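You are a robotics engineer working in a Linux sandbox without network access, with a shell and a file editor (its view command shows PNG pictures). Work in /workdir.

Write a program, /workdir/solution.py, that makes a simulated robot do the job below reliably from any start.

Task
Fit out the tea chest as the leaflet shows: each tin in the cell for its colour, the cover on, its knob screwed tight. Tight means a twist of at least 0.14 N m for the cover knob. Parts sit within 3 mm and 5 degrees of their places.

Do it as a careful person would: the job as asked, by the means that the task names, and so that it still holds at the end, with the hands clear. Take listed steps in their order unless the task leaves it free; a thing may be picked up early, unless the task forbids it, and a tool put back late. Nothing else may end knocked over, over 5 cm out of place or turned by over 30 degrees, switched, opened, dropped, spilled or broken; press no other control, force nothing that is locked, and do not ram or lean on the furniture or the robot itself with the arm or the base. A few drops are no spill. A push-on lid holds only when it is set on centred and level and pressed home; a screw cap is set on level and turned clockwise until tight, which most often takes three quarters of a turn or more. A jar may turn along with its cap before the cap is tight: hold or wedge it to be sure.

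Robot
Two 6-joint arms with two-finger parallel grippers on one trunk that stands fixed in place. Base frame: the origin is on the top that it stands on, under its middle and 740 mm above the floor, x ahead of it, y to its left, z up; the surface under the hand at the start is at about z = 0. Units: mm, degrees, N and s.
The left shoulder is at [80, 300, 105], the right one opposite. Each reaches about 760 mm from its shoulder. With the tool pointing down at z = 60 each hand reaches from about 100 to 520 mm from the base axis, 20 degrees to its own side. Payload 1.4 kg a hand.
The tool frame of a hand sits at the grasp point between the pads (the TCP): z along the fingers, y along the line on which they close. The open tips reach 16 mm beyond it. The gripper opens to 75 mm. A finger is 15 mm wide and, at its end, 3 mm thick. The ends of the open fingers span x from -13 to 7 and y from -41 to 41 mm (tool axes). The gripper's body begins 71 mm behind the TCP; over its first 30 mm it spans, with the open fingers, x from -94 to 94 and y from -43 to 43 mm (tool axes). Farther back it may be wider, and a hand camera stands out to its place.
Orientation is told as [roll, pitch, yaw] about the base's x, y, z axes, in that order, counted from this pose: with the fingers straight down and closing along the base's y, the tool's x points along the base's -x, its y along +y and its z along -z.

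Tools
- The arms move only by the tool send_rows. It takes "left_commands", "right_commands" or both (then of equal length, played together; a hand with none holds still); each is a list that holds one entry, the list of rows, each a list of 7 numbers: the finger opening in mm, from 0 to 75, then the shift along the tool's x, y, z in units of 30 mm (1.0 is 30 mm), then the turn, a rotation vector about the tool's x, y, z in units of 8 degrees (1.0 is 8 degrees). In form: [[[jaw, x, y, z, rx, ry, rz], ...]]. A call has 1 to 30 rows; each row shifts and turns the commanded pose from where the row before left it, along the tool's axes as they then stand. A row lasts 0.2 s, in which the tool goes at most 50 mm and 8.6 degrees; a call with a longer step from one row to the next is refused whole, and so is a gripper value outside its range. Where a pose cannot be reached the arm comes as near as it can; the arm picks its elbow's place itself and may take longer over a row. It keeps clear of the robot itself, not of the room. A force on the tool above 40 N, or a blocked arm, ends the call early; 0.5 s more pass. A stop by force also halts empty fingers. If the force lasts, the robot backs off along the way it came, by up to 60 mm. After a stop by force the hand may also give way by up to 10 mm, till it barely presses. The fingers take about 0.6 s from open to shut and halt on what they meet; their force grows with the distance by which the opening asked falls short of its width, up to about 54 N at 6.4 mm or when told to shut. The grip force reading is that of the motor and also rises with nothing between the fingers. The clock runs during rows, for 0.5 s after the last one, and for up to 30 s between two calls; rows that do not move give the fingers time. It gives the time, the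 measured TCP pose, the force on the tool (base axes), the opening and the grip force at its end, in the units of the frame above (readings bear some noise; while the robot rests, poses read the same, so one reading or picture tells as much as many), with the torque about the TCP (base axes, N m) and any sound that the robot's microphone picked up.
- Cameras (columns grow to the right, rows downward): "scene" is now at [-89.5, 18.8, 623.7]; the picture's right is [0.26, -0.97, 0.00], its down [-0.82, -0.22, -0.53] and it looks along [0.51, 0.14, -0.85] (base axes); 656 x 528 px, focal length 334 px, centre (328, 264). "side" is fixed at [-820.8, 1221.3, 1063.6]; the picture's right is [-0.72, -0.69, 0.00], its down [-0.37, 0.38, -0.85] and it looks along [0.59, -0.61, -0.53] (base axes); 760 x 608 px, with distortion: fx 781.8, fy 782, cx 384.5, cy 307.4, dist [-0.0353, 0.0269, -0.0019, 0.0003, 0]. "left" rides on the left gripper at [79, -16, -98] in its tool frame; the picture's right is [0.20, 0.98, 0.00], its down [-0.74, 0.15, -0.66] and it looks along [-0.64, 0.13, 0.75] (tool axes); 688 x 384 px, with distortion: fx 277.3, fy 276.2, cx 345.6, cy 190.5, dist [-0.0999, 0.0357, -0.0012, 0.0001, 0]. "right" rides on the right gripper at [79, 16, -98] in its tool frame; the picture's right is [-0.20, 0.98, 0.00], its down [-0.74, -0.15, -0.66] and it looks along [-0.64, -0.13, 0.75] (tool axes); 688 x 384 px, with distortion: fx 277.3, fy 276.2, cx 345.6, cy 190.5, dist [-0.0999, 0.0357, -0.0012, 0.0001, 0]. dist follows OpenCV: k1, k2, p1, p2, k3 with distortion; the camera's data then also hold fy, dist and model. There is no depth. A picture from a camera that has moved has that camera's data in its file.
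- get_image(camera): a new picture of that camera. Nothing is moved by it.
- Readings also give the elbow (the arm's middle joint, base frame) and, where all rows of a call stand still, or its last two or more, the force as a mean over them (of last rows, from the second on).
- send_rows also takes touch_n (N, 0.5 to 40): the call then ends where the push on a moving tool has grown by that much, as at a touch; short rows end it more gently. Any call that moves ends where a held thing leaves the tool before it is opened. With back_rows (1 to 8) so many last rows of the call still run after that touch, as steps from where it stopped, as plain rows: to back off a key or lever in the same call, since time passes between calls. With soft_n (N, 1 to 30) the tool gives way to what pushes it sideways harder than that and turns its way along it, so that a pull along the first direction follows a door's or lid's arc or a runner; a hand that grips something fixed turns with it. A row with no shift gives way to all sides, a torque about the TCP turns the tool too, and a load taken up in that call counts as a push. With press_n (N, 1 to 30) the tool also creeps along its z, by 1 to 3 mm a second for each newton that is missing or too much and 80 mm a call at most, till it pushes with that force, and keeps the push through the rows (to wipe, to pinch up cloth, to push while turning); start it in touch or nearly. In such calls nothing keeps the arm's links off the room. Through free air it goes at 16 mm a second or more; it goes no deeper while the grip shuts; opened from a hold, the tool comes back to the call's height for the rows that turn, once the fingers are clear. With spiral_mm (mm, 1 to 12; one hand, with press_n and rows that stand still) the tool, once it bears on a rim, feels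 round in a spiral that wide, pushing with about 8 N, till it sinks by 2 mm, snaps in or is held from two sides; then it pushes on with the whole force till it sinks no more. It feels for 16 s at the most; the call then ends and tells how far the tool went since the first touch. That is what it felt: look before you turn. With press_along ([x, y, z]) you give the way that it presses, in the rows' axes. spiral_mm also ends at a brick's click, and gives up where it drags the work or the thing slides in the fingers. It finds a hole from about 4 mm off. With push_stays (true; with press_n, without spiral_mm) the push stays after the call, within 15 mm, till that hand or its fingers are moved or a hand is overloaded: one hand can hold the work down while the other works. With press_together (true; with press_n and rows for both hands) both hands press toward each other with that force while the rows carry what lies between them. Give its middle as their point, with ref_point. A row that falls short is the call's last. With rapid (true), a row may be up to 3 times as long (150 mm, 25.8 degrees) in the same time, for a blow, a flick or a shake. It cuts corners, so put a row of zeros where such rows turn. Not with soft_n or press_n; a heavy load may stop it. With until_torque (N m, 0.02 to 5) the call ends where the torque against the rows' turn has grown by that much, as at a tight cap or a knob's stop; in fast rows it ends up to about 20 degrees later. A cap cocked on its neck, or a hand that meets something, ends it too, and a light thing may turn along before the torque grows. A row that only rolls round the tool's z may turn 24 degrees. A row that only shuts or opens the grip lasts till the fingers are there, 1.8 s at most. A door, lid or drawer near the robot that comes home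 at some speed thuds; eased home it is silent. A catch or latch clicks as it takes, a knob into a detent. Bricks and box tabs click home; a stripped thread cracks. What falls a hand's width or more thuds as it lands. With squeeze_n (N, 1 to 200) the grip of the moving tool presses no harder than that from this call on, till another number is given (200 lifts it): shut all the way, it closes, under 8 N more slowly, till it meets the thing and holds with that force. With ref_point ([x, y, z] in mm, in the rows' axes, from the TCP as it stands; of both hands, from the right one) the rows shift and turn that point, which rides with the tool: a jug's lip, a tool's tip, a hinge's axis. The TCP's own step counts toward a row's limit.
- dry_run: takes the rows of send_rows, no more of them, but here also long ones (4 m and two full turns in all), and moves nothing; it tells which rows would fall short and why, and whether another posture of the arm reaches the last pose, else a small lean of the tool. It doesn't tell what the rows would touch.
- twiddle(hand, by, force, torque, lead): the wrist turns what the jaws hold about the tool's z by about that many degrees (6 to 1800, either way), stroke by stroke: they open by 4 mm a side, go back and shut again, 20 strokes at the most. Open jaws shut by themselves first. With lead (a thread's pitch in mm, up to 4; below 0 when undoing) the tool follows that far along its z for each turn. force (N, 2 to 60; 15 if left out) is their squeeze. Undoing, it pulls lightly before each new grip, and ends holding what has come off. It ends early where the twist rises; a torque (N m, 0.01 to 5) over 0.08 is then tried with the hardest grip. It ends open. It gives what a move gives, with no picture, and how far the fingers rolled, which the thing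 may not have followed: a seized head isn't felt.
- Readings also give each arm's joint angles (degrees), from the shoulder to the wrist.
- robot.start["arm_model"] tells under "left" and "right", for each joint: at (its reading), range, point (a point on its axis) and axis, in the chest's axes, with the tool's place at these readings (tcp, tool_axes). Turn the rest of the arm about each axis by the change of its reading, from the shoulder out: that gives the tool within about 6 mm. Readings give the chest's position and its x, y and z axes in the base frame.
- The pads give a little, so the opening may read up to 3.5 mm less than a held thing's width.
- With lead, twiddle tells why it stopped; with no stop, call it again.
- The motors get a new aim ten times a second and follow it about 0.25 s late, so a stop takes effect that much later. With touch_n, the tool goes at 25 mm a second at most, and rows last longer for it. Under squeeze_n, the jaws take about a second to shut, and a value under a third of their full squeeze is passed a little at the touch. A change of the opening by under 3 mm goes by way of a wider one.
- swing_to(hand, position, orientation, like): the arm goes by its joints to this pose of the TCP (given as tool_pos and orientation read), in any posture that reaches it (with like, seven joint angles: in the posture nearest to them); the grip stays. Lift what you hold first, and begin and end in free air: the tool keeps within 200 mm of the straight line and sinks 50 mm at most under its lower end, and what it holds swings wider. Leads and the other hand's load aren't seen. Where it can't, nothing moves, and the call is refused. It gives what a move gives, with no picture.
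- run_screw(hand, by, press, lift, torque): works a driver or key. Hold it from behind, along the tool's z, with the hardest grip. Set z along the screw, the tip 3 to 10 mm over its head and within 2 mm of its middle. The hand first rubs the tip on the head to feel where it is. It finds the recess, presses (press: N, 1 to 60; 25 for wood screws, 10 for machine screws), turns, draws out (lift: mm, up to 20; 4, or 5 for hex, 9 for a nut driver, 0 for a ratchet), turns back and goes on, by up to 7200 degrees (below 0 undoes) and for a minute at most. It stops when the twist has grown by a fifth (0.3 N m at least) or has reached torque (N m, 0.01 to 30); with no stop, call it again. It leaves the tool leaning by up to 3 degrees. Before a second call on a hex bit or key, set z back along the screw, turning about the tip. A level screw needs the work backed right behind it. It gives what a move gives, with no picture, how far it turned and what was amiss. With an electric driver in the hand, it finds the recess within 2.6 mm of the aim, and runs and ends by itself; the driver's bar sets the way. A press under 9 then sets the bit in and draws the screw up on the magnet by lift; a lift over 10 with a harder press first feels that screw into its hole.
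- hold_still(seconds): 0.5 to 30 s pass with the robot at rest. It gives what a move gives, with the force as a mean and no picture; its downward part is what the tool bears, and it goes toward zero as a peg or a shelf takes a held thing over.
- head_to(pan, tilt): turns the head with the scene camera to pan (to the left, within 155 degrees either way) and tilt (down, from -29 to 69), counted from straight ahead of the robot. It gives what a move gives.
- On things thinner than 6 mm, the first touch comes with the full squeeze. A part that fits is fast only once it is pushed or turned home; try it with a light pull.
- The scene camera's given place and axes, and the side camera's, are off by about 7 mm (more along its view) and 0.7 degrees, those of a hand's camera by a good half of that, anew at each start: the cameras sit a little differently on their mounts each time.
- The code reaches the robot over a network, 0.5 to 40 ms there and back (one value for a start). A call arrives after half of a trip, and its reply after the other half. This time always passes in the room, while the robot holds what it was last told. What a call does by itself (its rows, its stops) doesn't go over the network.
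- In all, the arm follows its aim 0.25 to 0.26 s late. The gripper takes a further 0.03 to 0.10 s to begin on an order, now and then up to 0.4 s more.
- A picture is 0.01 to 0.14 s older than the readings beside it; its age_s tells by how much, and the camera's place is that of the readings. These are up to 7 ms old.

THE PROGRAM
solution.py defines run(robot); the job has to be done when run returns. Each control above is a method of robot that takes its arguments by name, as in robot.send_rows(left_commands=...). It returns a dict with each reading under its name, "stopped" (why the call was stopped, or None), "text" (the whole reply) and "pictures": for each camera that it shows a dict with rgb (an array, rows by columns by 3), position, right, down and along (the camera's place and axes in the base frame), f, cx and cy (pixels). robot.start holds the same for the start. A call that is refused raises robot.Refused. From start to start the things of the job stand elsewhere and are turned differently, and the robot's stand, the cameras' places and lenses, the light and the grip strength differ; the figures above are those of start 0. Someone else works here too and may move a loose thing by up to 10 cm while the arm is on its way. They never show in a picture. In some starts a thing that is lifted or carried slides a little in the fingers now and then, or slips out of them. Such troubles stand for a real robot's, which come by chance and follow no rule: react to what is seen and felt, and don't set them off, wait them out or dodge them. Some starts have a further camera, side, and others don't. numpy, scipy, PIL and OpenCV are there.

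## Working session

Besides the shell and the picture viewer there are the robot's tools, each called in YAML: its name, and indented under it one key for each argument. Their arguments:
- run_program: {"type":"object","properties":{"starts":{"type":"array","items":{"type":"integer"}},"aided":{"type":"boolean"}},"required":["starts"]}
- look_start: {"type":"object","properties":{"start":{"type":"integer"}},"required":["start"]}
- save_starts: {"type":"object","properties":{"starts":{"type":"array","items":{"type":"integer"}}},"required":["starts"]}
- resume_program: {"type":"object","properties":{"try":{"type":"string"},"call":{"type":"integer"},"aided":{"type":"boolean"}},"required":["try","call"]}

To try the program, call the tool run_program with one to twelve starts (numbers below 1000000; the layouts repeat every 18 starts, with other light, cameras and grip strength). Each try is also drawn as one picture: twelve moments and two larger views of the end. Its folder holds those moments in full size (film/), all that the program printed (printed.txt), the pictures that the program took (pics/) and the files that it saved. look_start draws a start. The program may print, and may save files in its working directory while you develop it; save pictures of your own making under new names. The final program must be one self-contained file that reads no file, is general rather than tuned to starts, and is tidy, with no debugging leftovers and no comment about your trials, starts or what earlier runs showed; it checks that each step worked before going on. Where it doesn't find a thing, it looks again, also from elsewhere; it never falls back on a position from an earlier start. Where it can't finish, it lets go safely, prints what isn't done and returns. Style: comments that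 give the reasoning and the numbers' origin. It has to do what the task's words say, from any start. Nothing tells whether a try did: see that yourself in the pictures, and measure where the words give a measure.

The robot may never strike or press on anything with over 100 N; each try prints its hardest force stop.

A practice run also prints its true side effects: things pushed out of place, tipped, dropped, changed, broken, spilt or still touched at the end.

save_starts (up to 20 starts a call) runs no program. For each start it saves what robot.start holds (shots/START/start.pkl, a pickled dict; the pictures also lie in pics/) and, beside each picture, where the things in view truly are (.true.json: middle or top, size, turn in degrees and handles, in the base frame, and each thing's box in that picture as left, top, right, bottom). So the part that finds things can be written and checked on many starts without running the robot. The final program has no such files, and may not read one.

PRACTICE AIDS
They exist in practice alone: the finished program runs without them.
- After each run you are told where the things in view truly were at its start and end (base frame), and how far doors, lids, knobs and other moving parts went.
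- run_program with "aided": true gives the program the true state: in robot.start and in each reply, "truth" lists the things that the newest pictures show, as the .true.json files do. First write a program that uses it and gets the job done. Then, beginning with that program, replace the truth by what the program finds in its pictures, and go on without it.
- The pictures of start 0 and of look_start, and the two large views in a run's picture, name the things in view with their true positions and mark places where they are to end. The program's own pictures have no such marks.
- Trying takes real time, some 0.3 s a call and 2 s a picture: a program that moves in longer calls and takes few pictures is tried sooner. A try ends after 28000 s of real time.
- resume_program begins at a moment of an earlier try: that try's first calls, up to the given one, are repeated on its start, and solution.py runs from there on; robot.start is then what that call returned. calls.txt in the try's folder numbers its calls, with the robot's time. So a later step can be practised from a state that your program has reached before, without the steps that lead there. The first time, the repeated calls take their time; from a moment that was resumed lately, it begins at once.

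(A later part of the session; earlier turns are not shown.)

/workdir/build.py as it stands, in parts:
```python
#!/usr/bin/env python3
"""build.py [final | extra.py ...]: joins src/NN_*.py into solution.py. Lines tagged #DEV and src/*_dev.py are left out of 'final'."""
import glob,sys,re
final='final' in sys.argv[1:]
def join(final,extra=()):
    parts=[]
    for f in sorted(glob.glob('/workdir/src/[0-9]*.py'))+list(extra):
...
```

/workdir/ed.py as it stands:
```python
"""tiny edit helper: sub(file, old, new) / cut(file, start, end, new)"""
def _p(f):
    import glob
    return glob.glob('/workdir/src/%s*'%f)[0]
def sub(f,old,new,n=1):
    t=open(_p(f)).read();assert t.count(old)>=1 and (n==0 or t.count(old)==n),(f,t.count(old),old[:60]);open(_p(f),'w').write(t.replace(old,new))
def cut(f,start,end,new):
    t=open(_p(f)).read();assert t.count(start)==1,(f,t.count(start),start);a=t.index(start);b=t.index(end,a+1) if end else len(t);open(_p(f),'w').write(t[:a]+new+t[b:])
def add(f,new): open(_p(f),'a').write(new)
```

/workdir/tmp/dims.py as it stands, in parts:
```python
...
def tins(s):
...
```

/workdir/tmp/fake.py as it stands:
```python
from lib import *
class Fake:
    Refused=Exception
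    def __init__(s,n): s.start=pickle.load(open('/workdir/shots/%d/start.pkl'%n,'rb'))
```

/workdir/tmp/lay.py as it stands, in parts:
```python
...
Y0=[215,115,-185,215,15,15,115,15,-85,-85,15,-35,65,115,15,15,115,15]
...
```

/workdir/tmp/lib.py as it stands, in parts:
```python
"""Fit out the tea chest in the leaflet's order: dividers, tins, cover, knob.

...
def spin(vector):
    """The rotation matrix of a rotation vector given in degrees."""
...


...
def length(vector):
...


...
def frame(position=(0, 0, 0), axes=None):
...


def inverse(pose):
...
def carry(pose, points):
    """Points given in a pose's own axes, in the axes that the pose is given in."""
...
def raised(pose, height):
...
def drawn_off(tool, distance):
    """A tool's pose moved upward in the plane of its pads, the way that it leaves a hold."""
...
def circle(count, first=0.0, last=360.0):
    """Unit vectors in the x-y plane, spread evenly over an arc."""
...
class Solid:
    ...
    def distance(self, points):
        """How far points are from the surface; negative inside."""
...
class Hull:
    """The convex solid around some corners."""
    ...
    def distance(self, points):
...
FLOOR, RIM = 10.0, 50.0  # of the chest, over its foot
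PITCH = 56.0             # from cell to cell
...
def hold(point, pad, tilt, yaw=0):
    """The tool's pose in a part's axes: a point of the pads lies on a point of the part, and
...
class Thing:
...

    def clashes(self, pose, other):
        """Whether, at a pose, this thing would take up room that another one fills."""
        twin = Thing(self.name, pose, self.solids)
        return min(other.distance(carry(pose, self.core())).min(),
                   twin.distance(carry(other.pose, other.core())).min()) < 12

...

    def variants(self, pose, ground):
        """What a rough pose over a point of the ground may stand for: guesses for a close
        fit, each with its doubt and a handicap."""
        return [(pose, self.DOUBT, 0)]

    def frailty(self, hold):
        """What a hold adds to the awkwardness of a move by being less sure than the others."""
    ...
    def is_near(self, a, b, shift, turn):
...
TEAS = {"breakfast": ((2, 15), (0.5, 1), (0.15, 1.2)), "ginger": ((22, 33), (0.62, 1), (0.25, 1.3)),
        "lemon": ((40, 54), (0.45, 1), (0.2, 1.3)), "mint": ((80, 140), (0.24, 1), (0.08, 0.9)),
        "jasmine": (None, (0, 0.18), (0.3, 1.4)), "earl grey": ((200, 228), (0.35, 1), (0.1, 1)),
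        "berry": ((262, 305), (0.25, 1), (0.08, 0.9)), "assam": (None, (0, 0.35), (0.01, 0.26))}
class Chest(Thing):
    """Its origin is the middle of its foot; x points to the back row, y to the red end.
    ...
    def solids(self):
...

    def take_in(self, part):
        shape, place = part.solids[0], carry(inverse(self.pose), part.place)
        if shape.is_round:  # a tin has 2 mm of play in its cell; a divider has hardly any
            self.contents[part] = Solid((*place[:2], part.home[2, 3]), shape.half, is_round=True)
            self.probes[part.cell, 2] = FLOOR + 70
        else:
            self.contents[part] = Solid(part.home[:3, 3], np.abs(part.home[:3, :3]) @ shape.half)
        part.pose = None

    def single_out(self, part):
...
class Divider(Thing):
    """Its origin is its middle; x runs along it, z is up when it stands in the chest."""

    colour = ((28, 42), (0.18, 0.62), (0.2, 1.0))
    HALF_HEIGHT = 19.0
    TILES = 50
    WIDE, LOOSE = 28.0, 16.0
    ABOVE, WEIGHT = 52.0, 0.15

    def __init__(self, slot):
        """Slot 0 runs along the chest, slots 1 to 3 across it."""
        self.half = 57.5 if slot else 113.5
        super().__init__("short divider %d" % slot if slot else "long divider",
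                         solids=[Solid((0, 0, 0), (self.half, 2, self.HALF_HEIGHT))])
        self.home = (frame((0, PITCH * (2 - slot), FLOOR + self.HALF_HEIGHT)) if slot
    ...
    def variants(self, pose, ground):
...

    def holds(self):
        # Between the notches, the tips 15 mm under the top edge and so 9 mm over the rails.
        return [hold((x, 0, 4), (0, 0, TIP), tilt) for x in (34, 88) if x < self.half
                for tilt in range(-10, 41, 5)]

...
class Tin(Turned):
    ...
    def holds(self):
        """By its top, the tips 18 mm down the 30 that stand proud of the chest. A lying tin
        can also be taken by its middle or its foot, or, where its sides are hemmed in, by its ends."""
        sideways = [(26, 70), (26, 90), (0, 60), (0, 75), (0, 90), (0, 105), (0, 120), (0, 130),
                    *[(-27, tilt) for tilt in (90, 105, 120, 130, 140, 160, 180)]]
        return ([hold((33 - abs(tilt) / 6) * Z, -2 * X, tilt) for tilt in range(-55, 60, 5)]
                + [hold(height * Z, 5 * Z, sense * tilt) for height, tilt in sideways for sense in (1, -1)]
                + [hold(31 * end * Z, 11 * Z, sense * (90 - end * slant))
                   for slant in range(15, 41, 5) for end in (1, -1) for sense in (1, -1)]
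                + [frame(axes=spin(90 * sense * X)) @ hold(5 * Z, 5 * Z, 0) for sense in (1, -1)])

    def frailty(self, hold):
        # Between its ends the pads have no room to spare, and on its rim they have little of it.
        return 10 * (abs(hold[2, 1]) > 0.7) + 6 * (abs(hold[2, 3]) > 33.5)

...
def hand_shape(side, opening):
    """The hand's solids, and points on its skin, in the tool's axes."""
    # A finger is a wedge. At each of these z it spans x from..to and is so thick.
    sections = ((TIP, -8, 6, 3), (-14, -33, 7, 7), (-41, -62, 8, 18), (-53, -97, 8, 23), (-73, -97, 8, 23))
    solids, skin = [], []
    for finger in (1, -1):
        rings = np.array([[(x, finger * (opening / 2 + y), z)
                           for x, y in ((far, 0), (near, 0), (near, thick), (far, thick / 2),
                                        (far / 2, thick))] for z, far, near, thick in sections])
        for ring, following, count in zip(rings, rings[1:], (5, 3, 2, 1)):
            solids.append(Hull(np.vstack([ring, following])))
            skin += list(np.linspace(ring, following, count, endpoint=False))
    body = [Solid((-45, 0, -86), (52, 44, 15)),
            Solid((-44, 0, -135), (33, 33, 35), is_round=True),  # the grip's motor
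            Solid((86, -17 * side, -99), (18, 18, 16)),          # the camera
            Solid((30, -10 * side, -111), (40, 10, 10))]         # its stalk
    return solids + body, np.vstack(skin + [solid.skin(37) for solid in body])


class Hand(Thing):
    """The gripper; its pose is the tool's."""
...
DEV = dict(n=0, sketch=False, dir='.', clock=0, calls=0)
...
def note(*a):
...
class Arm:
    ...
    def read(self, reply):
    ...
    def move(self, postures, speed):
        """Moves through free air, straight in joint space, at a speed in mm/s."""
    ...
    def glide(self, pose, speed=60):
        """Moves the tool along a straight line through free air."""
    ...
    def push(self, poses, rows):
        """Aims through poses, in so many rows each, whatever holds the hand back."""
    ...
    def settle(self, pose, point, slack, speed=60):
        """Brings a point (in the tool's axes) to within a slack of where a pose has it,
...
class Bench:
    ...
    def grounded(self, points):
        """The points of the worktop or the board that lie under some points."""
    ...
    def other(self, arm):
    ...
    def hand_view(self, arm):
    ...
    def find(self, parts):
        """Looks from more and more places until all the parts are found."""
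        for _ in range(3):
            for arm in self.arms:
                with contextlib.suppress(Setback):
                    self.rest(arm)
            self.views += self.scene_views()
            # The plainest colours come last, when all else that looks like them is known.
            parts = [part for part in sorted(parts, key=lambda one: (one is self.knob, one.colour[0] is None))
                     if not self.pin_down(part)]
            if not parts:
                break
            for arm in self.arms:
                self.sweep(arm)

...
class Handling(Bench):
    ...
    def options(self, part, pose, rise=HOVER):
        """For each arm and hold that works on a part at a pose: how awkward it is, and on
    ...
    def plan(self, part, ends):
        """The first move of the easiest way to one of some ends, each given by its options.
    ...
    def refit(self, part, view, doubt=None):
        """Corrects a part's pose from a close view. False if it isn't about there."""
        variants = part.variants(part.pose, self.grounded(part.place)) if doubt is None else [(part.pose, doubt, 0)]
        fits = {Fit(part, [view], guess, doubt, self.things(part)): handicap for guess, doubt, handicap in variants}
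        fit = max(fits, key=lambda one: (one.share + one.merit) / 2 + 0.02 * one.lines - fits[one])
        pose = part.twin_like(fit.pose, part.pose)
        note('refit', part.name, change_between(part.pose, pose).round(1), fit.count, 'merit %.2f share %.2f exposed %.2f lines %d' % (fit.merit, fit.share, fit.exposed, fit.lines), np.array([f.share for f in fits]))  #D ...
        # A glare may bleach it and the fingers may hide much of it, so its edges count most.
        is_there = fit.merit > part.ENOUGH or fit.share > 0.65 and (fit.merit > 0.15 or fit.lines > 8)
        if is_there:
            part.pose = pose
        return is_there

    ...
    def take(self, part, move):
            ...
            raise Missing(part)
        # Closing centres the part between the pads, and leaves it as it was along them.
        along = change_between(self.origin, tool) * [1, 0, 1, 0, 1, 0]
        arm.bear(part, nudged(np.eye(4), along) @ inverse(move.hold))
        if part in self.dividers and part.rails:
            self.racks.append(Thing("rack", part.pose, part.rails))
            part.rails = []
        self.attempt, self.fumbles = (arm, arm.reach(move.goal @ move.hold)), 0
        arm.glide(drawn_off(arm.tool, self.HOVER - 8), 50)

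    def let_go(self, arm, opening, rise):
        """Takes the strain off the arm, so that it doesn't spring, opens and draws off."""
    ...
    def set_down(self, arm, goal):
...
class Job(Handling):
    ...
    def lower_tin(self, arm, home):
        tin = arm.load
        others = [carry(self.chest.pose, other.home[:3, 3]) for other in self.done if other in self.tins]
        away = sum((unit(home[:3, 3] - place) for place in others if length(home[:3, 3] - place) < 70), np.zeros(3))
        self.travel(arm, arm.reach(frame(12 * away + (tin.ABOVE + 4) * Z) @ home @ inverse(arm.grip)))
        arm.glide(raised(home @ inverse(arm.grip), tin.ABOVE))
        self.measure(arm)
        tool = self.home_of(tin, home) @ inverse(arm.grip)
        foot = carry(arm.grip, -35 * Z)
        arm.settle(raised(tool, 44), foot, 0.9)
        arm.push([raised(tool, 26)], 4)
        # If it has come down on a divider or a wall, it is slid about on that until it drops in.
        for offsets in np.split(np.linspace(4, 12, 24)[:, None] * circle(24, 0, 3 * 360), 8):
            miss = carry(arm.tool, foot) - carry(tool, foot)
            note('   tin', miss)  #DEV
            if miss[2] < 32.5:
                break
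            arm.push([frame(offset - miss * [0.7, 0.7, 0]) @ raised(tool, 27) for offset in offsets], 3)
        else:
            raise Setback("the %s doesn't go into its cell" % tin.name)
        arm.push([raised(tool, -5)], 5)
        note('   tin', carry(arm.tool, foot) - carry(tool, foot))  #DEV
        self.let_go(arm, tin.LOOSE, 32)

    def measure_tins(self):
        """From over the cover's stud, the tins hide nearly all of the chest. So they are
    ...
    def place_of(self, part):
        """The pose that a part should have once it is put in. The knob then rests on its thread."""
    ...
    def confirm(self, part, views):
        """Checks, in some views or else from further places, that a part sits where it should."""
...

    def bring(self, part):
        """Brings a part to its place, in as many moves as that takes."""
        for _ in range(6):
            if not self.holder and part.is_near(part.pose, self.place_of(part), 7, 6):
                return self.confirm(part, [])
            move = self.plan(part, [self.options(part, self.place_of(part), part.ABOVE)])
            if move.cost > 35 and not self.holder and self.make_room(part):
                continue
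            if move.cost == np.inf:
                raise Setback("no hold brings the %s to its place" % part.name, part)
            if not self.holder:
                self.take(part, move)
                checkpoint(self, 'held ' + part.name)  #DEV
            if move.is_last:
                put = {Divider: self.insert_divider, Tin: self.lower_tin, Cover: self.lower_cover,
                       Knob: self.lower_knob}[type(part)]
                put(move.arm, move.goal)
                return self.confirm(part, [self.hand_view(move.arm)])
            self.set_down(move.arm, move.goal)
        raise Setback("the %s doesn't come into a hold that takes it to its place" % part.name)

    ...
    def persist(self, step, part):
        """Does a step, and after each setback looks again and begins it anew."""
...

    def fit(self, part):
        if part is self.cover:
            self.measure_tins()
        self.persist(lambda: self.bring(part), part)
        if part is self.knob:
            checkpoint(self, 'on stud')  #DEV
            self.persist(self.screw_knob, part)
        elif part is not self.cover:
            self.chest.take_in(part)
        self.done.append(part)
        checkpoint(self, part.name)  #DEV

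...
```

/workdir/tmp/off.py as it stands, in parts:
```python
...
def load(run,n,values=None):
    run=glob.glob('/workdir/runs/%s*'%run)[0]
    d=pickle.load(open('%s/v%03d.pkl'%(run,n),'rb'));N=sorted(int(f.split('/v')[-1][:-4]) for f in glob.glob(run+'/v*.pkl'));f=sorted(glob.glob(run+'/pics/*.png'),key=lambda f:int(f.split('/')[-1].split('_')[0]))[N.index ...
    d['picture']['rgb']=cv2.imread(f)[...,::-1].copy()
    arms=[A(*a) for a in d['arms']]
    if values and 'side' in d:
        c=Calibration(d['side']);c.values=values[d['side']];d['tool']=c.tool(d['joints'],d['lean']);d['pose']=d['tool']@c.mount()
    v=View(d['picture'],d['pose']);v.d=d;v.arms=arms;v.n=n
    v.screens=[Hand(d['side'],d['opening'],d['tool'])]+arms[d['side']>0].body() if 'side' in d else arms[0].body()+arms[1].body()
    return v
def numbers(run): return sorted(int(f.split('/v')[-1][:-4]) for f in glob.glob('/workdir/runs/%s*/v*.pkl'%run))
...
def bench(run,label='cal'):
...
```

View /workdir/tmp/a.png

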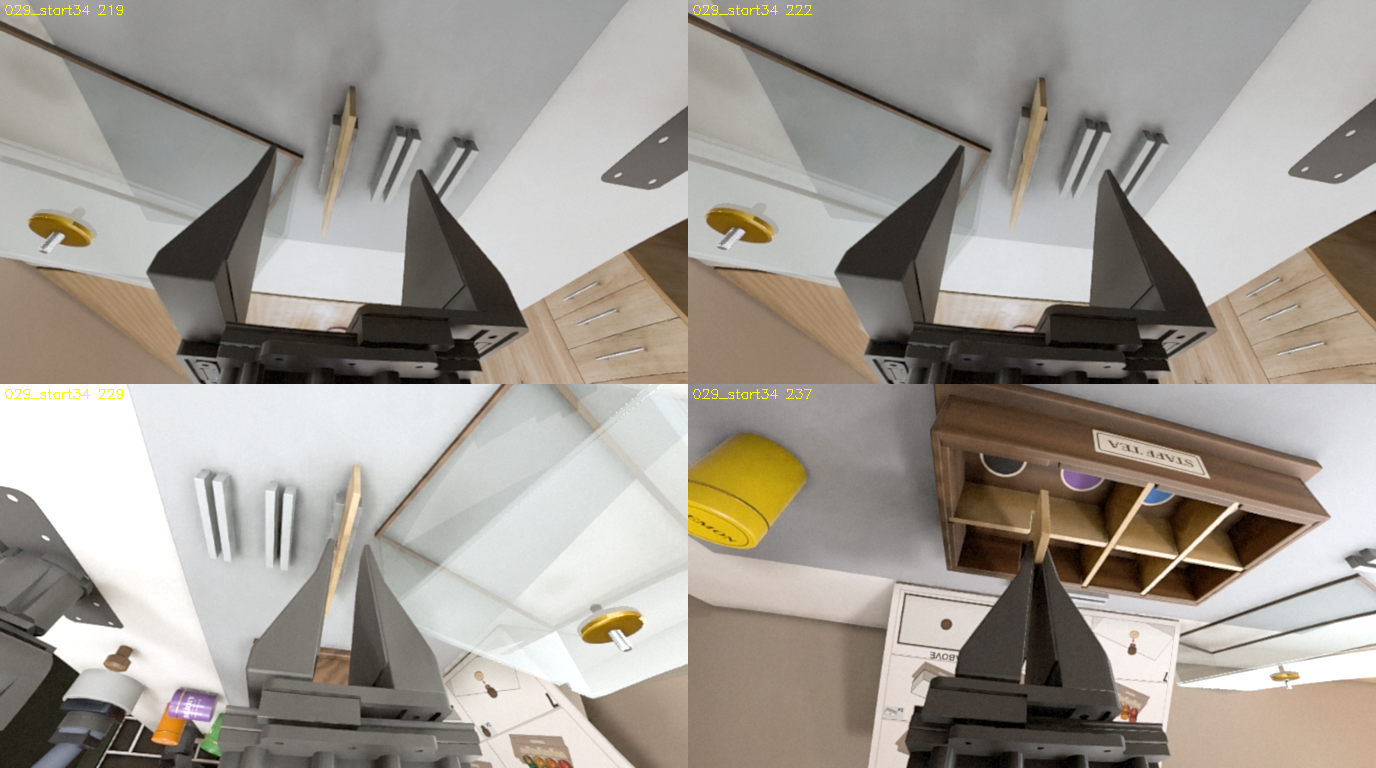

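```bash
cd /workdir && cat > tmp/d2.py <<'E'
from off import *
import sys,re
from lay import Y0
for run in sorted(glob.glob('/workdir/runs/029_*')):
    run=run.split('/')[-1];s=int(run.split('start')[1])
    T={}
    for n in numbers(run):
        d=pickle.load(open('/workdir/runs/%s/v%03d.pkl'%(run,n),'rb'))
        for t in d['truth']:
            if 'tin' in t['name']: T[t['name'].split()[0]]=t
    out=[]
    for k,tea in enumerate(TEAS):
        t=T[tea.split()[0]];out.append('%d,%d/%d'%(*(np.array(t['centre'])-Chest.DOTS[k]-[338,Y0[s%18],0])[:2],t['tilt']))
    print(run,*out)
    L=open('/workdir/runs/%s/log.txt'%run).read().split('\n')
    print('    ',*['%.1f,%.1f,%.1f'%tuple(map(float,l.split('tin [')[1].strip(' ]').split())) for l,m in zip(L,L[1:]) if '   tin [' in l and '   tin [' not in m])
    print('    ',*['%.1f,%.1f,%.1f'%tuple(map(float,l.split('tin [')[1].strip(' ]').split())) for l,m in zip(L,L[1:]) if '   tin [' in l and '   tin [' in m])
E
cd tmp && OMP_NUM_THREADS=1 python3 d2.py; grep -E "^(44[0-9]|45[0-2]) " ../runs/029_start31/moves.txt | cut -c1-200
```

```text
029_start22 -114,-553/0 -118,-248/0 -104,-346/0 -293,-47/0 -136,-259/0 181,-194/0 156,-336/0 43,-198/0
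    
    
029_start27 -2,-2/0 1,0/0 1,0/0 -1,-1/0 0,-2/0 1,0/0 0,-1/0 -2,1/0
     -2.1,-0.2,-0.2 0.1,-0.4,-0.6 1.1,0.7,-0.1 -0.0,-0.6,0.6 -0.1,-0.9,-0.1 1.1,0.2,0.3 -1.2,-0.4,0.4 -0.7,0.4,-0.1
     -0.8,-0.2,27.5 -0.5,-0.7,26.1 0.3,0.5,25.6 -0.3,-0.2,27.3 -1.2,-1.9,25.9 1.3,0.5,26.1 -0.1,-0.8,24.8 -1.0,-0.2,26.4
029_start28 1,1/0 1,1/0 2,2/0 -1,0/0 1,1/0 -1,0/0 -2,2/0 1,0/0
     1.4,1.6,-1.2 0.9,0.3,0.1 2.9,2.2,-0.3 -0.0,-0.8,-0.5 2.2,0.6,1.0 -1.1,-0.1,0.5 -0.6,1.2,-0.1 0.6,-0.0,0.2
     0.3,0.2,26.6 0.8,0.0,24.9 0.3,-0.1,28.8 -0.9,-0.7,24.2 0.5,2.1,23.5 -0.7,0.7,25.1 -1.0,1.0,24.9 0.0,-0.3,27.2
029_start30 1,1/0 2,2/0 -1,2/0 0,1/0 1,2/0 0,0/0 2,0/0 0,0/0
     1.9,1.8,-1.5 1.4,2.6,-0.2 -2.2,2.3,0.0 -0.5,0.2,-0.8 1.2,2.1,-0.3 0.6,0.4,0.2 0.5,-0.3,-0.0 -0.8,0.2,-0.7
     0.1,-0.7,21.6 -1.2,-1.4,20.7 -3.1,-0.8,16.7 -0.3,0.2,27.2 0.3,0.3,25.5 0.4,0.9,27.6 0.8,-0.6,26.1 -0.9,-0.5,26.2
029_start31 0,1/0 -1,-1/0 1,0/0 -1,-1/0 0,0/0 1,1/0 1,3/0 1,-1/0
     -0.5,0.4,0.8 -0.8,-1.1,-0.2 1.0,1.0,-0.9 0.1,-0.0,0.2 0.7,0.3,1.0 0.4,0.4,0.6 1.9,2.7,0.7 0.3,-0.2,-0.0
     -0.1,-0.3,27.1 -1.2,-0.1,25.5 0.3,-0.4,23.3 -0.4,-0.8,26.5 1.6,-0.7,26.9 0.7,0.3,26.9 -0.6,-1.4,24.4 0.4,-0.5,27.1
029_start32 1,2/0 0,2/0 2,-1/0 1,1/0 1,2/0 1,3/0 0,0/0 0,0/0
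     2.6,2.4,-1.2 1.3,0.3,-0.9 2.4,2.1,-0.9 0.0,-0.0,-0.2 1.0,1.0,-0.2 1.1,2.7,-0.0 -0.5,0.6,-0.4 0.1,-0.6,0.1
     -0.4,-0.8,21.2 0.6,-0.1,25.1 0.3,-0.4,25.4 0.9,-0.0,25.6 0.5,-0.3,26.7 -0.5,-1.3,24.8 -0.5,-0.3,25.0 -0.3,0.0,28.4
029_start34 1,2/0 0,-1/0 -1,0/0 -1,1/0 2,2/0 1,2/0 -1,-1/0 -1,-1/0
     0.2,3.9,0.8 0.6,-2.0,-0.0 -0.3,-1.0,-0.0 -0.0,0.1,-0.6 0.9,4.0,1.2 2.1,2.5,0.3 -0.8,-2.2,0.5 -0.9,-1.0,-0.4
     0.6,1.1,24.7 0.6,-1.6,28.1 -1.0,-1.8,22.4 0.7,-0.2,23.7 0.0,-1.0,29.8 0.6,-1.0,22.1 0.5,0.6,26.6 -0.4,-0.7,23.0
029_start35 1,1/0 0,1/0 0,0/0 0,0/0 0,1/0 0,0/0 -1,-1/0 0,1/0
     1.4,0.4,0.8 0.1,0.2,-0.1 -0.3,-0.8,-0.9 -0.1,-0.8,-0.3 0.7,0.5,0.2 -0.8,-0.6,0.1 -1.5,-1.0,-0.7 0.1,0.5,0.1
     0.8,-2.1,25.6 -0.6,-0.9,24.4 0.4,-0.9,25.4 -0.1,-0.6,24.8 0.7,-0.1,28.1 -0.5,0.1,26.6 -1.4,-0.3,24.7 -0.4,0.6,28.9
029_start38 -1,0/0 0,0/0 2,0/0 0,1/0 -1,3/0 3,2/0 0,2/0 -1,2/0
     -1.1,0.4,0.3 0.1,0.1,0.2 3.2,-0.5,1.4 -0.3,-0.3,-0.1 0.5,1.7,0.6 3.4,1.9,0.6 0.8,1.5,0.4 0.3,0.8,-0.4
     0.3,0.9,28.4 -0.1,-0.3,26.3 0.7,-0.8,26.1 0.2,-0.4,24.8 -0.4,0.6,26.6 -0.4,0.1,25.6 0.2,0.6,26.7 0.1,0.7,27.8
029_start43 1,2/0 1,1/0 0,-1/0 2,-1/0 1,0/0 0,1/0 2,1/0 2,-1/0
     1.9,1.8,-0.7 1.0,0.1,0.7 -0.1,-1.4,0.1 1.0,-0.3,-0.7 0.3,0.2,0.1 0.6,0.6,0.5 -0.2,-0.5,0.1 3.4,-0.1,1.0
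     0.9,0.3,28.7 0.5,0.1,25.0 0.2,-1.7,24.2 0.8,-0.1,26.5 0.7,0.8,24.4 0.4,0.2,25.9 -0.2,-1.0,25.9 0.1,0.3,24.7
440 r at [306.9  84.  125.6] q [58. 15. 93. 32. 95.  9.] lag [-0.17  0.39 -0.95 -0.87  0.03 -0.21] F [-1.5 -2.2 -1.3] M [-0.05  0.04  0.  ] w 46.8
442 r at [305.9  82.8 118.6] q [58. 15. 95. 30. 95.  9.] lag [-0.04 -1.26  0.48 -0.84  0.36  0.14] F [0.7 2.8 0.4] M [-0.01  0.03  0.01] w 46.8
443 r at [306.2  81.3 118.4] q [58. 15. 95. 30. 95.  9.] lag [-0.38 -0.96  0.26 -0.87  0.14  0.21] F [ 0.6  2.6 -0.1] M [-0.03  0.02  0.02] w 46.8
444 r at [306.3  81.2 118.4] q [58. 15. 95. 30. 95.  9.] lag [-0.34 -1.18  0.57 -1.21  0.24  0.25] F [1.7 2.7 0.5] M [-0.05  0.03 -0.01] w 46.8
445 r at [306.7  81.5 118.8] q [58. 14. 95. 30. 95.  9.] lag [-0.35 -1.    0.26 -0.81  0.14  0.15] F [1.5 2.2 0.6] M [-0.05 -0.01  0.02] w 46.8
446 r at [306.5  80.8 100.5] q [59. 15. 98. 27. 95.  9.] lag [ 0.02  0.46  0.21 -0.85  0.27  0.15] F [1.3 0.5 0. ] M [-0.04  0.01  0.02] w 46.8
447 r at [308.3  83.8  76.8] q [ 59.  16. 103.  20.  95.   9.] lag [-0.02  0.91  0.74 -0.63  0.22  0.11] F [0.3 0.5 5. ] M [-0.21  0.1   0.  ] w 46.8
448 r at [308.   84.1  77.1] q [ 59.  16. 103.  20.  95.   9.] lag [-0.07 -0.    0.1  -0.1  -0.01  0.1 ] F [ 0.3 -0.1  0.6] M [-0.07  0.05 -0.02] w 46.8
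449 r at [308.   84.2  77.3] q [ 59.  16. 103.  20.  95.   9.] lag [-0.08  0.    0.09 -0.1  -0.01  0.1 ] F [0.2 0.2 0.1] M [0.01 0.01 0.04] w 54.8
450 r at [308.2  83.9 109.3] q [58. 15. 97. 27. 95.  9.] lag [-0.18 -1.04 -0.45  0.35  0.01 -0.01] F [ 0.7 -0.5 -2.8] M [ 0.06 -0.02 -0.03] w 54.8
451 r at [308.2  84.  109.2] q [58. 15. 97. 27. 95.  9.] lag [-0.19 -1.06 -0.45  0.36  0.01 -0.01] F [-0.  -0.3 -1.4] M [ 0.05 -0.03 -0.02] w 54.8
```

```bash
cd /workdir && cat > tmp/d3.py <<'E'
from off import *
import sys,re
from lay import Y0
for run in sorted(sum((glob.glob('/workdir/runs/%s*'%a) for a in sys.argv[1:]),[])):
    run=run.split('/')[-1];s=int(run.split('start')[1])
    T=collections.defaultdict(list)
    for n in numbers(run):
        d=pickle.load(open('/workdir/runs/%s/v%03d.pkl'%(run,n),'rb'))
        for t in d['truth']:
            k=t['name'].split()[0];c=np.array(t['centre'])-[338,Y0[s%18],0]
            if 'tin' in t['name'] and c[2]<55:
                c=c-Chest.DOTS[[x.split()[0] for x in TEAS].index(k)]
            elif t['name']!='tea chest': continue
            e='%d,%d'%tuple(c[:2])
            if length(c[:2])<8 and T[k][-1:]!=[e]: T[k].append(e)
    print(run,*['%s %s'%(k[:3],'>'.join(v)) for k,v in T.items() if v],sep=' | ')
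E
cd tmp && OMP_NUM_THREADS=1 python3 d3.py 029 026
```

```text
026_start19 | tea 0,0 | bre -2,0 | gin 1,-1>1,0 | lem 1,0>1,1 | min 0,2
026_start23 | tea 0,0 | bre -2,-2 | gin 0,1>2,0 | lem 0,0 | min -1,-1>1,1 | jas 1,-1>0,2 | ear 0,1 | ber 0,-1 | ass 0,0
026_start24 | tea 0,0 | bre 0,2>1,2>0,2 | gin 1,2>2,2 | lem 1,-1 | min -2,2 | jas 2,-1 | ear 2,2 | ber 0,-1 | ass 0,-1
026_start26 | tea 0,0 | bre -2,-1>-1,-1 | gin -1,0 | lem -1,0 | min -1,3 | jas 0,0 | ear 0,0 | ber -1,0>-1,1>0,1 | ass -1,1>-1,0>0,1>-1,1
026_start29 | tea 0,0 | bre 1,0 | gin -1,-1 | lem 0,0 | min 0,1 | jas 1,1 | ear 1,-1 | ber 0,0>0,1 | ass 0,1
026_start33 | tea 0,0 | bre 0,-1>0,0>0,-1 | gin 0,2 | lem 1,0 | min 0,2>1,2 | jas -1,1 | ear 0,0 | ber 0,0 | ass -1,-1
029_start22 | tea 0,0
029_start27 | tea 0,0 | bre -2,-2 | gin -1,0>1,0 | lem 1,0 | min -1,-1 | jas 0,-2 | ear 1,0 | ber 0,-1 | ass -2,1
029_start28 | tea 0,0 | bre 1,1 | gin 0,1>1,1 | lem 2,2 | min -1,0 | jas 1,1 | ear -1,0 | ber -2,2 | ass 1,0
029_start30 | tea 0,0 | bre 1,1 | gin 2,2 | lem -1,2 | min 0,1 | jas 1,2 | ear 0,0 | ber 1,-2>2,0 | ass 0,0
029_start31 | tea 0,0 | bre 0,1 | gin -1,-1 | lem 1,0 | min -1,-1 | jas 0,0 | ear 1,1 | ber 1,2>1,3 | ass 1,-1
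029_start32 | tea 0,0 | bre 1,2 | gin 0,2 | lem 0,0>2,-1 | min -1,0>1,1 | jas 1,2 | ear 1,3 | ber 0,0 | ass 0,0
029_start34 | tea 0,0 | bre 1,2 | gin 0,-1 | lem -1,0 | min -1,1 | jas 2,2 | ear 1,2 | ber -1,-1 | ass -1,-1
029_start35 | tea 0,0 | bre 1,1 | gin 0,1 | lem 0,0 | min 0,0 | jas 0,1 | ear -1,-1>0,0 | ber -1,-1 | ass 0,1
029_start38 | tea 0,0>0,1>0,0 | bre -1,0 | gin 0,-1>0,0 | lem 2,0 | min 0,0>0,1 | jas 1,2>-1,3 | ear 3,2 | ber 0,2 | ass -1,2
029_start43 | tea 0,0 | bre 1,2 | gin 1,1 | lem 0,-1 | min 0,-1>2,-1 | jas 1,0 | ear 0,1 | ber -1,0>2,1 | ass 2,-1
```

```bash
cd /workdir && cat > tmp/d4.py <<'E'
from off import *
import sys,re
from lay import Y0
names=[x.split()[0] for x in TEAS]
for run in sorted(sum((glob.glob('/workdir/runs/%s*'%a) for a in sys.argv[1:]),[])):
    run=run.split('/')[-1];s=int(run.split('start')[1]);last={}
    for k,tea in enumerate(TEAS):
        try: job,n=bench(run,tea.replace(' ','')+'tin')
        except IndexError: break
        d=pickle.load(open('/workdir/runs/%s/v%03d.pkl'%(run,n),'rb'))
        now={t['name'].split()[0]:np.array(t['centre']) for t in d['truth']}
        tool=drawn_off(d['tool'],-32)
        if abs(d['opening']-55)>1 or d['tool'][2,3]>125: last.update(now);continue
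        for j in range(k):
            sol=job.chest.contents[job.tins[j]]
            rim=carry(job.chest.pose,np.vstack([sol.middle+24*circle(90)+z*Z for z in (35,30,25,20,15)]))
            out=[]
            for w in (55,47):
                H=Hand(d['side'],w,tool);D=H.distance(rim);out.append(D.min())
            H=Hand(d['side'],55,tool)
            sp=sol.distance(carry(inverse(job.chest.pose)@tool,H.points)).min()
            mv=now[names[j]]-last[names[j]] if names[j] in now and names[j] in last else None
            if out[0]<3 or (mv is not None and length(mv)>1.2): print(run[-2:],tea,'->',names[j],'dense %.1f shut %.1f sparse %.1f'%(*out,sp),carry(inverse(tool),rim[D.argmin()]).round(),'moved',mv)
        last.update(now)
E
cd tmp && OMP_NUM_THREADS=1 python3 d4.py 029 026_start2
```

```text
23 earl grey -> ginger dense -1.2 shut 0.5 sparse 0.8 [-23. -26.  -1.] moved [ 2. -1.  0.]
23 earl grey -> jasmine dense -0.9 shut 0.3 sparse 0.9 [-23.  26.  -1.] moved [-1.  3.  0.]
23 berry -> lemon dense 2.0 shut 3.2 sparse 2.2 [ 10. -32.  -4.] moved [0. 0. 0.]
23 berry -> earl dense 1.2 shut 1.4 sparse 3.4 [-27. -27.  -4.] moved [0. 0. 0.]
23 assam -> mint dense -0.9 shut 0.1 sparse 1.6 [-22.  26.  -0.] moved [2. 2. 0.]
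24 earl grey -> ginger dense 2.8 shut 4.6 sparse 3.4 [-24. -28.   4.] moved [0. 0. 0.]
24 earl grey -> jasmine dense -0.2 shut 0.9 sparse 0.0 [-21.  25.   2.] moved [0. 0. 0.]
24 berry -> lemon dense 1.0 shut 2.5 sparse 2.2 [-23. -28.   1.] moved [0. 0. 0.]
24 berry -> earl dense 1.5 shut 3.2 sparse 2.8 [-24.  28.   1.] moved [0. 0. 0.]
24 assam -> mint dense 0.8 shut 2.5 sparse 1.2 [  8. -32.  -7.] moved [0. 0. 0.]
24 assam -> berry dense 1.4 shut 2.1 sparse 2.9 [-23. -27.   1.] moved [0. 0. 0.]
26 earl grey -> ginger dense 2.5 shut 3.6 sparse 2.7 [-21.  28.   5.] moved [0. 0. 0.]
26 berry -> earl dense 2.1 shut 3.7 sparse 2.9 [10. 32. -3.] moved [0. 0. 0.]
26 assam -> mint dense 0.1 shut 0.4 sparse 0.5 [-24.  26.  -2.] moved [0. 0. 0.]
26 assam -> berry dense 0.9 shut 2.5 sparse 1.3 [ 9. 32. -5.] moved [0. 1. 0.]
29 berry -> lemon dense 2.1 shut 3.4 sparse 2.8 [ 10. -32.  -3.] moved [0. 0. 0.]
29 berry -> earl dense -0.0 shut 0.2 sparse 1.9 [-22. -26.  -0.] moved [0. 0. 0.]
29 assam -> mint dense 1.4 shut 3.0 sparse 2.0 [ 10. -31.  -7.] moved [0. 0. 0.]
29 assam -> berry dense 0.4 shut 1.0 sparse 0.8 [-23. -27.  -1.] moved [0. 0. 0.]
27 earl grey -> ginger dense 0.4 shut 1.3 sparse 1.1 [-21.  26.   3.] moved [2. 0. 0.]
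27 berry -> lemon dense 2.2 shut 4.2 sparse 2.9 [ 11. -32.  -2.] moved [0. 0. 0.]
27 assam -> mint dense 0.5 shut 1.5 sparse 1.4 [-24.  27.  -0.] moved [0. 0. 0.]
27 assam -> berry dense 2.2 shut 3.4 sparse 3.0 [10. 31. -6.] moved [0. 0. 0.]
28 earl grey -> ginger dense 1.8 shut 3.1 sparse 3.0 [-23. -27.   3.] moved [0. 0. 0.]
28 earl grey -> jasmine dense 1.1 shut 2.6 sparse 1.9 [-21.  28.   3.] moved [0. 0. 0.]
28 berry -> lemon dense 2.2 shut 3.6 sparse 3.0 [-25.  28.   1.] moved [0. 0. 0.]
28 berry -> earl dense 3.0 shut 3.9 sparse 3.3 [11. 32. -8.] moved [0. 0. 0.]
28 assam -> mint dense 0.0 shut 0.8 sparse -0.0 [-24.  26.  -2.] moved [0. 0. 0.]
30 jasmine -> breakfast dense 2.8 shut 4.2 sparse 3.3 [-24. -27.   4.] moved [0. 0. 0.]
30 earl grey -> ginger dense 2.0 shut 3.5 sparse 3.2 [-24. -28.   3.] moved [0. 0. 0.]
30 berry -> lemon dense 0.3 shut 1.9 sparse 1.2 [  9. -31.  -6.] moved [0. 0. 0.]
30 berry -> earl dense 1.9 shut 2.6 sparse 1.8 [-25. -27.  -1.] moved [0. 0. 0.]
30 assam -> mint dense 1.9 shut 3.5 sparse 2.2 [ 10. -32.  -8.] moved [0. 0. 0.]
30 assam -> berry dense -1.2 shut -0.2 sparse -0.8 [-23. -25.  -3.] moved [1. 2. 0.]
31 assam -> mint dense 0.9 shut 1.9 sparse 1.9 [  9. -31. -11.] moved [0. 0. 0.]
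32 earl grey -> ginger dense 0.0 shut 1.9 sparse 1.0 [-22. -27.   2.] moved [0. 0. 0.]
32 earl grey -> jasmine dense 2.4 shut 3.4 sparse 3.7 [-24.  28.   2.] moved [0. 0. 0.]
32 berry -> lemon dense 0.1 shut 1.6 sparse 1.4 [-23. -27.  -1.] moved [ 2. -1.  0.]
32 berry -> earl dense 0.4 shut 2.0 sparse 1.6 [-24.  27.  -0.] moved [0. 0. 0.]
32 assam -> mint dense -0.5 shut 0.6 sparse 1.8 [-22.  26.  -0.] moved [2. 1. 0.]
34 jasmine -> breakfast dense 3.0 shut 4.6 sparse 3.2 [-19. -28.  10.] moved [0. 0. 0.]
34 earl grey -> ginger dense 2.8 shut 4.0 sparse 4.0 [-24. -29.   2.] moved [0. 0. 0.]
34 earl grey -> jasmine dense 1.7 shut 3.5 sparse 2.6 [-25.  28.   1.] moved [0. 0. 0.]
34 assam -> berry dense 0.1 shut 1.0 sparse 1.8 [-23. -26.  -0.] moved [0. 0. 0.]
35 earl grey -> ginger dense 0.7 shut 1.6 sparse 1.4 [  8. -32. -11.] moved [0. 0. 0.]
35 berry -> earl dense -1.2 shut 0.0 sparse -0.8 [-24. -26.  -3.] moved [1. 1. 0.]
35 assam -> mint dense 0.6 shut 2.1 sparse 1.2 [  9. -31.  -7.] moved [0. 0. 0.]
35 assam -> berry dense 0.8 shut 1.3 sparse 1.1 [-25. -27.  -2.] moved [0. 0. 0.]
38 lemon -> ginger dense 2.4 shut 2.7 sparse 2.5 [-9. 26. 19.] moved [0. 0. 0.]
38 earl grey -> ginger dense 0.7 shut 1.8 sparse 0.4 [ -9. -25.  17.] moved [0. 1. 0.]
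38 earl grey -> jasmine dense -0.4 shut 2.2 sparse -1.0 [-11.  26.  16.] moved [-2.  1.  0.]
38 berry -> lemon dense 1.3 shut 2.9 sparse 1.7 [-25. -28.   0.] moved [0. 0. 0.]
38 berry -> earl dense 0.7 shut 1.9 sparse 1.9 [-24.  26.   0.] moved [0. 0. 0.]
38 assam -> berry dense 1.2 shut 3.1 sparse 1.7 [10. 31. -4.] moved [0. 0. 0.]
43 berry -> earl dense 1.4 shut 3.4 sparse 2.6 [10. 32. -6.] moved [0. 0. 0.]
43 assam -> mint dense -0.5 shut 1.1 sparse -1.0 [  8. -29.   4.] moved [2. 0. 0.]
43 assam -> berry dense 1.8 shut 1.8 sparse 3.5 [-27. -26.  -4.] moved [3. 1. 0.]
```

```bash
cd /workdir && cat > tmp/d5.py <<'E'
from off import *
import re
rims=np.vstack([np.array(c)+24*circle(120)+z*Z for z in (35,32,29,26,23,20,17) for c in ((56,0,0),(0,56,0),(56,56,0),(56,-56,0))])
for top in (33,36,38):
  for px in (-2,-4,-6):
    out=[]
    for tilt in (-10,0,10,20,30,40):
        h=hold((top-abs(tilt)/6)*Z,px*X,tilt)
        D=np.array([Hand(-1,55,frame(axes=spin(y*Z))@h).distance(rims).min() for y in range(0,360,5)])
        out.append('%4.1f/%4.1f'%(max(D[22:33].max(),D[58:69].max()),D[42:49].max()))
    print(top,px,*out)
L=[l for f in glob.glob('/workdir/runs/02[3569]*/log.txt') for l in open(f) if ' load ' in l and 'tin' in l]
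A=np.array([[float(x) for x in l.split('tin [')[1].split(']')[0].split()] for l in L]);print(len(A),A.mean(0),A.std(0));print(A[np.argsort(-length(A[:,:3]))[:12]])
E
cd tmp && OMP_NUM_THREADS=1 python3 d5.py; cat p1.py
```

```text
33 -2 -0.2/-1.9  1.0/-1.8  1.7/-1.1  1.8/ 0.2  1.1/ 1.1 -0.2/ 2.5
33 -4 -0.3/-1.8  1.1/-0.8  1.7/ 0.3  1.3/ 1.3  0.9/ 2.4 -0.1/ 3.7
33 -6 -0.4/-1.8  1.2/ 0.3  1.5/ 1.5  0.9/ 2.4  0.9/ 3.8 -0.0/ 4.8
36 -2  0.5/-1.8  2.6/-0.4  2.2/ 0.4  2.6/ 0.9  1.6/ 1.6  1.1/ 2.5
36 -4  0.4/-1.8  2.2/ 0.7  2.3/ 1.5  2.3/ 2.3  1.3/ 2.8  0.8/ 3.7
36 -6  0.4/-0.7  2.2/ 2.2  2.6/ 2.6  1.8/ 3.4  1.4/ 4.3  0.7/ 4.8
38 -2  0.9/-1.7  2.8/ 0.7  2.6/ 1.0  3.3/ 1.4  2.0/ 2.0  1.1/ 2.5
38 -4  0.8/-0.7  3.0/ 2.0  2.7/ 2.5  2.8/ 2.8  2.0/ 3.1  1.1/ 3.7
38 -6  0.8/ 0.5  3.2/ 3.2  3.4/ 3.6  2.5/ 4.1  2.5/ 4.6  1.3/ 4.9
181 [-0.41 -0.08  0.1  -0.05  0.08  0.  ] [0.86 0.33 1.34 0.44 1.19 0.  ]
[[-0.79 -0.62 -7.08 -0.1   0.54 -0.  ]
 [ 0.21  0.91 -7.08  0.16 -3.62 -0.  ]
 [-4.02 -0.42 -5.84  0.   -5.79 -0.  ]
 [-0.04 -0.34 -5.92  0.05  0.93  0.  ]
 [-3.91 -1.26  0.35 -2.79  5.31  0.  ]
 [-2.81  0.87 -2.67 -0.08 -6.22  0.  ]
 [-0.58  0.07 -3.57  0.06  0.34  0.  ]
 [-2.9   0.05 -1.93 -0.49 -4.11  0.01]
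 [-0.41  0.18 -3.37 -0.18 -0.14  0.  ]
 [ 2.91 -1.11  0.48 -0.78  2.26 -0.  ]
 [-0.93  0.99 -2.52  0.26  0.93  0.  ]
 [-1.23 -0.58  2.08 -0.06  0.19  0.  ]]
from off import *
from lay import Y0
import sys
def setup(s):
    job=Job(Fake(s));job.chest.pose=frame([338,Y0[s],8]);job.place_fixtures();job.unseen=[]
    for p in job.parts:
        if p in job.dividers:
            k=job.dividers.index(p);p.pose=frame([[478,338,293,248][k],Y0[s]+300*(k>0),27],spin(90*Z));continue
        T=true_of(s,p,job)
        c,t,y=T[0]
        if 45<t<135:
            y+=90
            if (spin(y*Z)@X)@(c-job.chest.place)<0: y+=180
        p.pose=frame(c,spin((y+90)*Z)) if p is job.cover else frame(c,spin((y+FLIP)*Z)@spin((t if t>45 else 0)*Y))
    return job
FLIP=int(os.environ.get('FLIP',0))
def routes(job,p,m):
    """'' if the ways to the hold and on to the goal exist"""
    arm=m.arm; out=''
    for a in job.arms: a.joints=REST.copy(); a.opening=a.jaw=60
    for a in job.arms: a.move=lambda way,speed,a=a: setattr(a,'joints',way[-1])
    try: job.travel(arm,arm.lifted(arm.reach(drawn_off(m.start@m.hold,38)),20))
    except Setback: out+='!A'
    arm.joints=arm.reach(drawn_off(m.start@m.hold,30)); arm.bear(p,inverse(m.hold)); arm.opening=p.openings(m.hold)[0]-8; arm.jaw=0
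    try: job.travel(arm,arm.reach(drawn_off(m.goal@m.hold,p.ABOVE if m.is_last else 30)))
    except Setback: out+='!B'
    arm.bear(None); return out
def brief(job,p):
    m=job.plan(p,[job.options(p,job.chest.pose@p.home,p.ABOVE)])
    if m.cost==np.inf: return 'FAIL'
    return '%s%d:%.0f%s'%(m.arm.name[0],angle_between(m.hold[:3,2],-Z)+.5,m.cost,'' if m.is_last else '>%d,%d,t%d'%(*m.goal[:2,3],angle_between(m.goal[:3,2],Z)))+routes(job,p,m)
def put(job,p):
    if p in job.dividers: job.racks.append(Thing('rack',p.pose,p.rails));job.chest.take_in(p)
    else:
        p.pose=job.chest.pose@p.home
        if p in job.tins: job.chest.take_in(p)
if __name__=='__main__':
  for s in map(int,sys.argv[1:]):
    job=setup(s);row=[];t0=time.time();note('START',s)
    for p in job.parts:
        row.append(brief(job,p)); put(job,p)
    print(s,Y0[s],' '.join(row),'%.0fs'%(time.time()-t0),flush=True)
```

```bash
cd /workdir && cat > tmp/d6.py <<'E'
from off import *
import sys,re
from lay import Y0
names=[x.split()[0] for x in TEAS]
E1,E2=[],[]
for run in sorted(sum((glob.glob('/workdir/runs/%s*'%a) for a in sys.argv[1:]),[])):
    run=run.split('/')[-1];s=int(run.split('start')[1]);last={}
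    try: end,N=bench(run,'heldcover')
    except IndexError: continue
    def tr(upto):
        T={}
        for n in numbers(run):
            if upto-60<n<=upto: T.update({t['name'].split()[0]:np.array(t['centre'])-[338,Y0[s%18],0] for t in pickle.load(open('/workdir/runs/%s/v%03d.pkl'%(run,n),'rb'))['truth']})
        return T
    TE=tr(N)
    for k,tea in enumerate(TEAS):
        job,n=bench(run,tea.replace(' ','')+'tin')
        E1.append((job.chest.contents[job.tins[k]].middle-tr(n)[names[k]])[:2])
        E2.append((end.chest.contents[end.tins[k]].middle-TE[names[k]])[:2])
    print(run,np.mean(E1[-8:],0),length(np.array(E1[-8:])).max().round(1),np.mean(E2[-8:],0),length(np.array(E2[-8:])).max().round(1))
for E in (E1,E2): print(np.mean(E,0),np.std(E,0))
E
cd tmp && OMP_NUM_THREADS=1 python3 d6.py 029 026 025
```

```text
025_start18 [0.01 0.08] 1.0 [ 0.23 -0.05] 0.9
025_start21 [0.03 0.34] 1.5 [-0.31 -0.35] 0.9
026_start23 [0.07 0.07] 1.1 [ 0.26 -0.11] 0.7
026_start24 [0.29 0.44] 1.9 [0.05 0.83] 1.6
026_start26 [-0.01 -0.09] 1.2 [ 0.5 -0.2] 1.3
026_start29 [ 0.03 -0.05] 1.2 [0.2  0.27] 1.2
026_start33 [-0.22  0.42] 1.6 [-0.11  0.56] 0.9
029_start27 [0.15 0.04] 0.8 [0.16 0.26] 0.8
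029_start28 [0.31 0.25] 0.9 [0.66 0.39] 1.7
029_start30 [-0.11 -0.29] 0.9 [-0.11  0.15] 1.0
029_start31 [-0.07  0.06] 1.2 [0.17 0.31] 1.2
029_start32 [ 0.13 -0.24] 1.2 [-0.04 -0.42] 1.0
029_start34 [-0.05 -0.43] 1.3 [0.33 0.  ] 1.4
029_start35 [ 0.1  -0.43] 1.3 [ 0.15 -0.47] 1.4
029_start38 [-0.18 -0.33] 1.7 [-0.06 -0.89] 1.5
029_start43 [-0.02  0.07] 1.2 [-0.25  0.12] 0.9
[ 0.03 -0.01] [0.51 0.57]
[0.11 0.03] [0.41 0.62]
```

```bash
cd /workdir && cp -r src tmp/src_029 && cat > tmp/x.py <<'E'
from ed import *
cut('40',"    def variants(self, pose, ground):\n        # Its long edges","    def holds(self):\n        # Between the notches",'''    def clashes(self, pose, other):
        return other.name != "rack" and super().clashes(pose, other)

''')
sub('40',"    HALF_HEIGHT = 19.0\n","    HALF_HEIGHT = 19.0\n    DOUBT = np.array([4.5, 3, 1, 0.7, 0.7, 2])\n")
sub('40',"""                + [hold(height * Z, 5 * Z, sense""","""                + [hold((36.5 - tilt / 6) * Z, -6 * X, tilt) for tilt in range(0, 50, 5)]
                + [hold(height * Z, 5 * Z, sense""")
sub('40',"""        return 10 * (abs(hold[2, 1]) > 0.7) + 6 * (abs(hold[2, 3]) > 33.5)""",
"""        if hold[2, 2] < -0.68:
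            return 1.0 * (hold[0, 3] > 3)
        return 10 * (abs(hold[2, 1]) > 0.7) + 6 * (abs(hold[2, 3]) > 33.5)""")
cut('42',"        rings = np.array(","    body = [",'''        rings = np.array([[(x, finger * (opening / 2 + y), z)
                           for x, y in ((far, 0), (near, 0), (far, thick / 2), (near, thick), (far / 2, thick),
                                        (far / 3, thick), (far / 6, thick), (0.75 * far, 0.75 * thick))]
                          for z, far, near, thick in sections])
        for ring, following, count, dots in zip(rings, rings[1:], (9, 3, 2, 1), (5, 8, 8, 8)):
            solids.append(Hull(np.vstack([ring[:5], following[:5]])))
            skin += list(np.linspace(ring[:dots], following[:dots], count, endpoint=False))
''')
cut('80',"        arm.push([raised(tool, -5)], 5)","        self.let_go(arm, tin.LOOSE, 32)",'''        for _ in range(3):
            arm.settle(raised(tool, 3), foot, 0.6, 30)
            arm.push([raised(tool, -0.7)], 3)
            miss = carry(arm.tool, foot) - carry(tool, foot)
            note('   tin', miss)  #DEV
            if length(miss[:2]) < 1.3:
                break
''')
sub('70',"        arm.glide(drawn_off(arm.tool, self.HOVER - 8), 50)","        arm.glide(drawn_off(arm.tool, part.ABOVE if self.chest.encloses(part.place) else self.HOVER - 8), 50)")
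sub('70',"        variants = part.variants(part.pose, self.grounded(part.place)) if doubt","        ground = self.grounded(part.place) + FLOOR * Z * self.chest.encloses(part.place)\n        variants = part.variants(part.pose, ground) if doubt")
sub('40',"    def take_in(self, part):",'''    def encloses(self, point):
        """Whether a point lies between its walls, seen from above."""
        return (np.abs(carry(inverse(self.pose), point)[:2]) < [PITCH, 2 * PITCH]).all()

    def take_in(self, part):''')
cut('80',"    def bring(self, part):","            move = self.plan(part, [self.options",'''    def wants_centring(self, part):
        """A tin in a corner of its cell is more than the allowed 3 mm off, and a picture tells
        its place to 0.5 mm. So from 2 mm on it is put in anew, if the fingers can get at it."""
        return (part in self.tins and length((part.place - self.place_of(part)[:3, 3])[:2]) > 2
                and bool(self.options(part, part.pose, part.ABOVE)))

    def bring(self, part):
        """Brings a part to its place, in as many moves as that takes."""
        views = []
        for moves in range(8):
            if views or not self.holder and part.is_near(part.pose, self.place_of(part), 7, 6):
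                self.confirm(part, views)
                if moves > 3 or not self.wants_centring(part):
                    return
                note('CENTRE', part.name)  #DEV
                views = []
''')
sub('80',"""                return self.confirm(part, [self.hand_view(move.arm)])
            self.set_down(move.arm, move.goal)""","""                views = [self.hand_view(move.arm)]
            else:
                self.set_down(move.arm, move.goal)""")
sub('80',"""    def fit(self, part):
        if part is self.cover:
            self.measure_tins()
""","""    def check_tins(self):
        \"\"\"A tin may have been nudged while its neighbours went in.\"\"\"
        for rounds in range(4):
            self.measure_tins()
            strays = 0
            for tin in self.tins:
                self.chest.single_out(tin)
                if rounds < 3 and self.wants_centring(tin):
                    strays += 1
                    self.persist(functools.partial(self.bring, tin), tin)
                self.chest.take_in(tin)
            if not strays:
                return

    def fit(self, part):
        if part is self.cover:
            self.check_tins()
""")
E
PYTHONPATH=. python3 tmp/x.py && ./build.py lib && cat tmp/e1.py && cd tmp && (OMP_NUM_THREADS=1 python3 p1.py 0 1 2 3 4 5 6 7 8 > p1a.txt & OMP_NUM_THREADS=1 python3 p1.py 9 10 11 12 13 14 15 16 17 > p1b.txt; wait; cat p1a.txt p1b.txt); python3 -c "
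from lib import *
t=Tin('mint')
print([(round(h[2,2],2),round(h[0,3]),round(h[2,3]),t.frailty(h)) for h in t.holds() if t.frailty(h)])"
```

```text
def run(robot):
    def steps(job):
        try:
            for p in job.parts:
                if p not in job.done:
                    job.fit(p)
        except Setback as e:
            note('NOT DONE', e)
        job.finish()
    drive(robot, steps)
Still running in the background as job /tmp/bash_jobs.1000/f3df35385780 (pid 26387).
```

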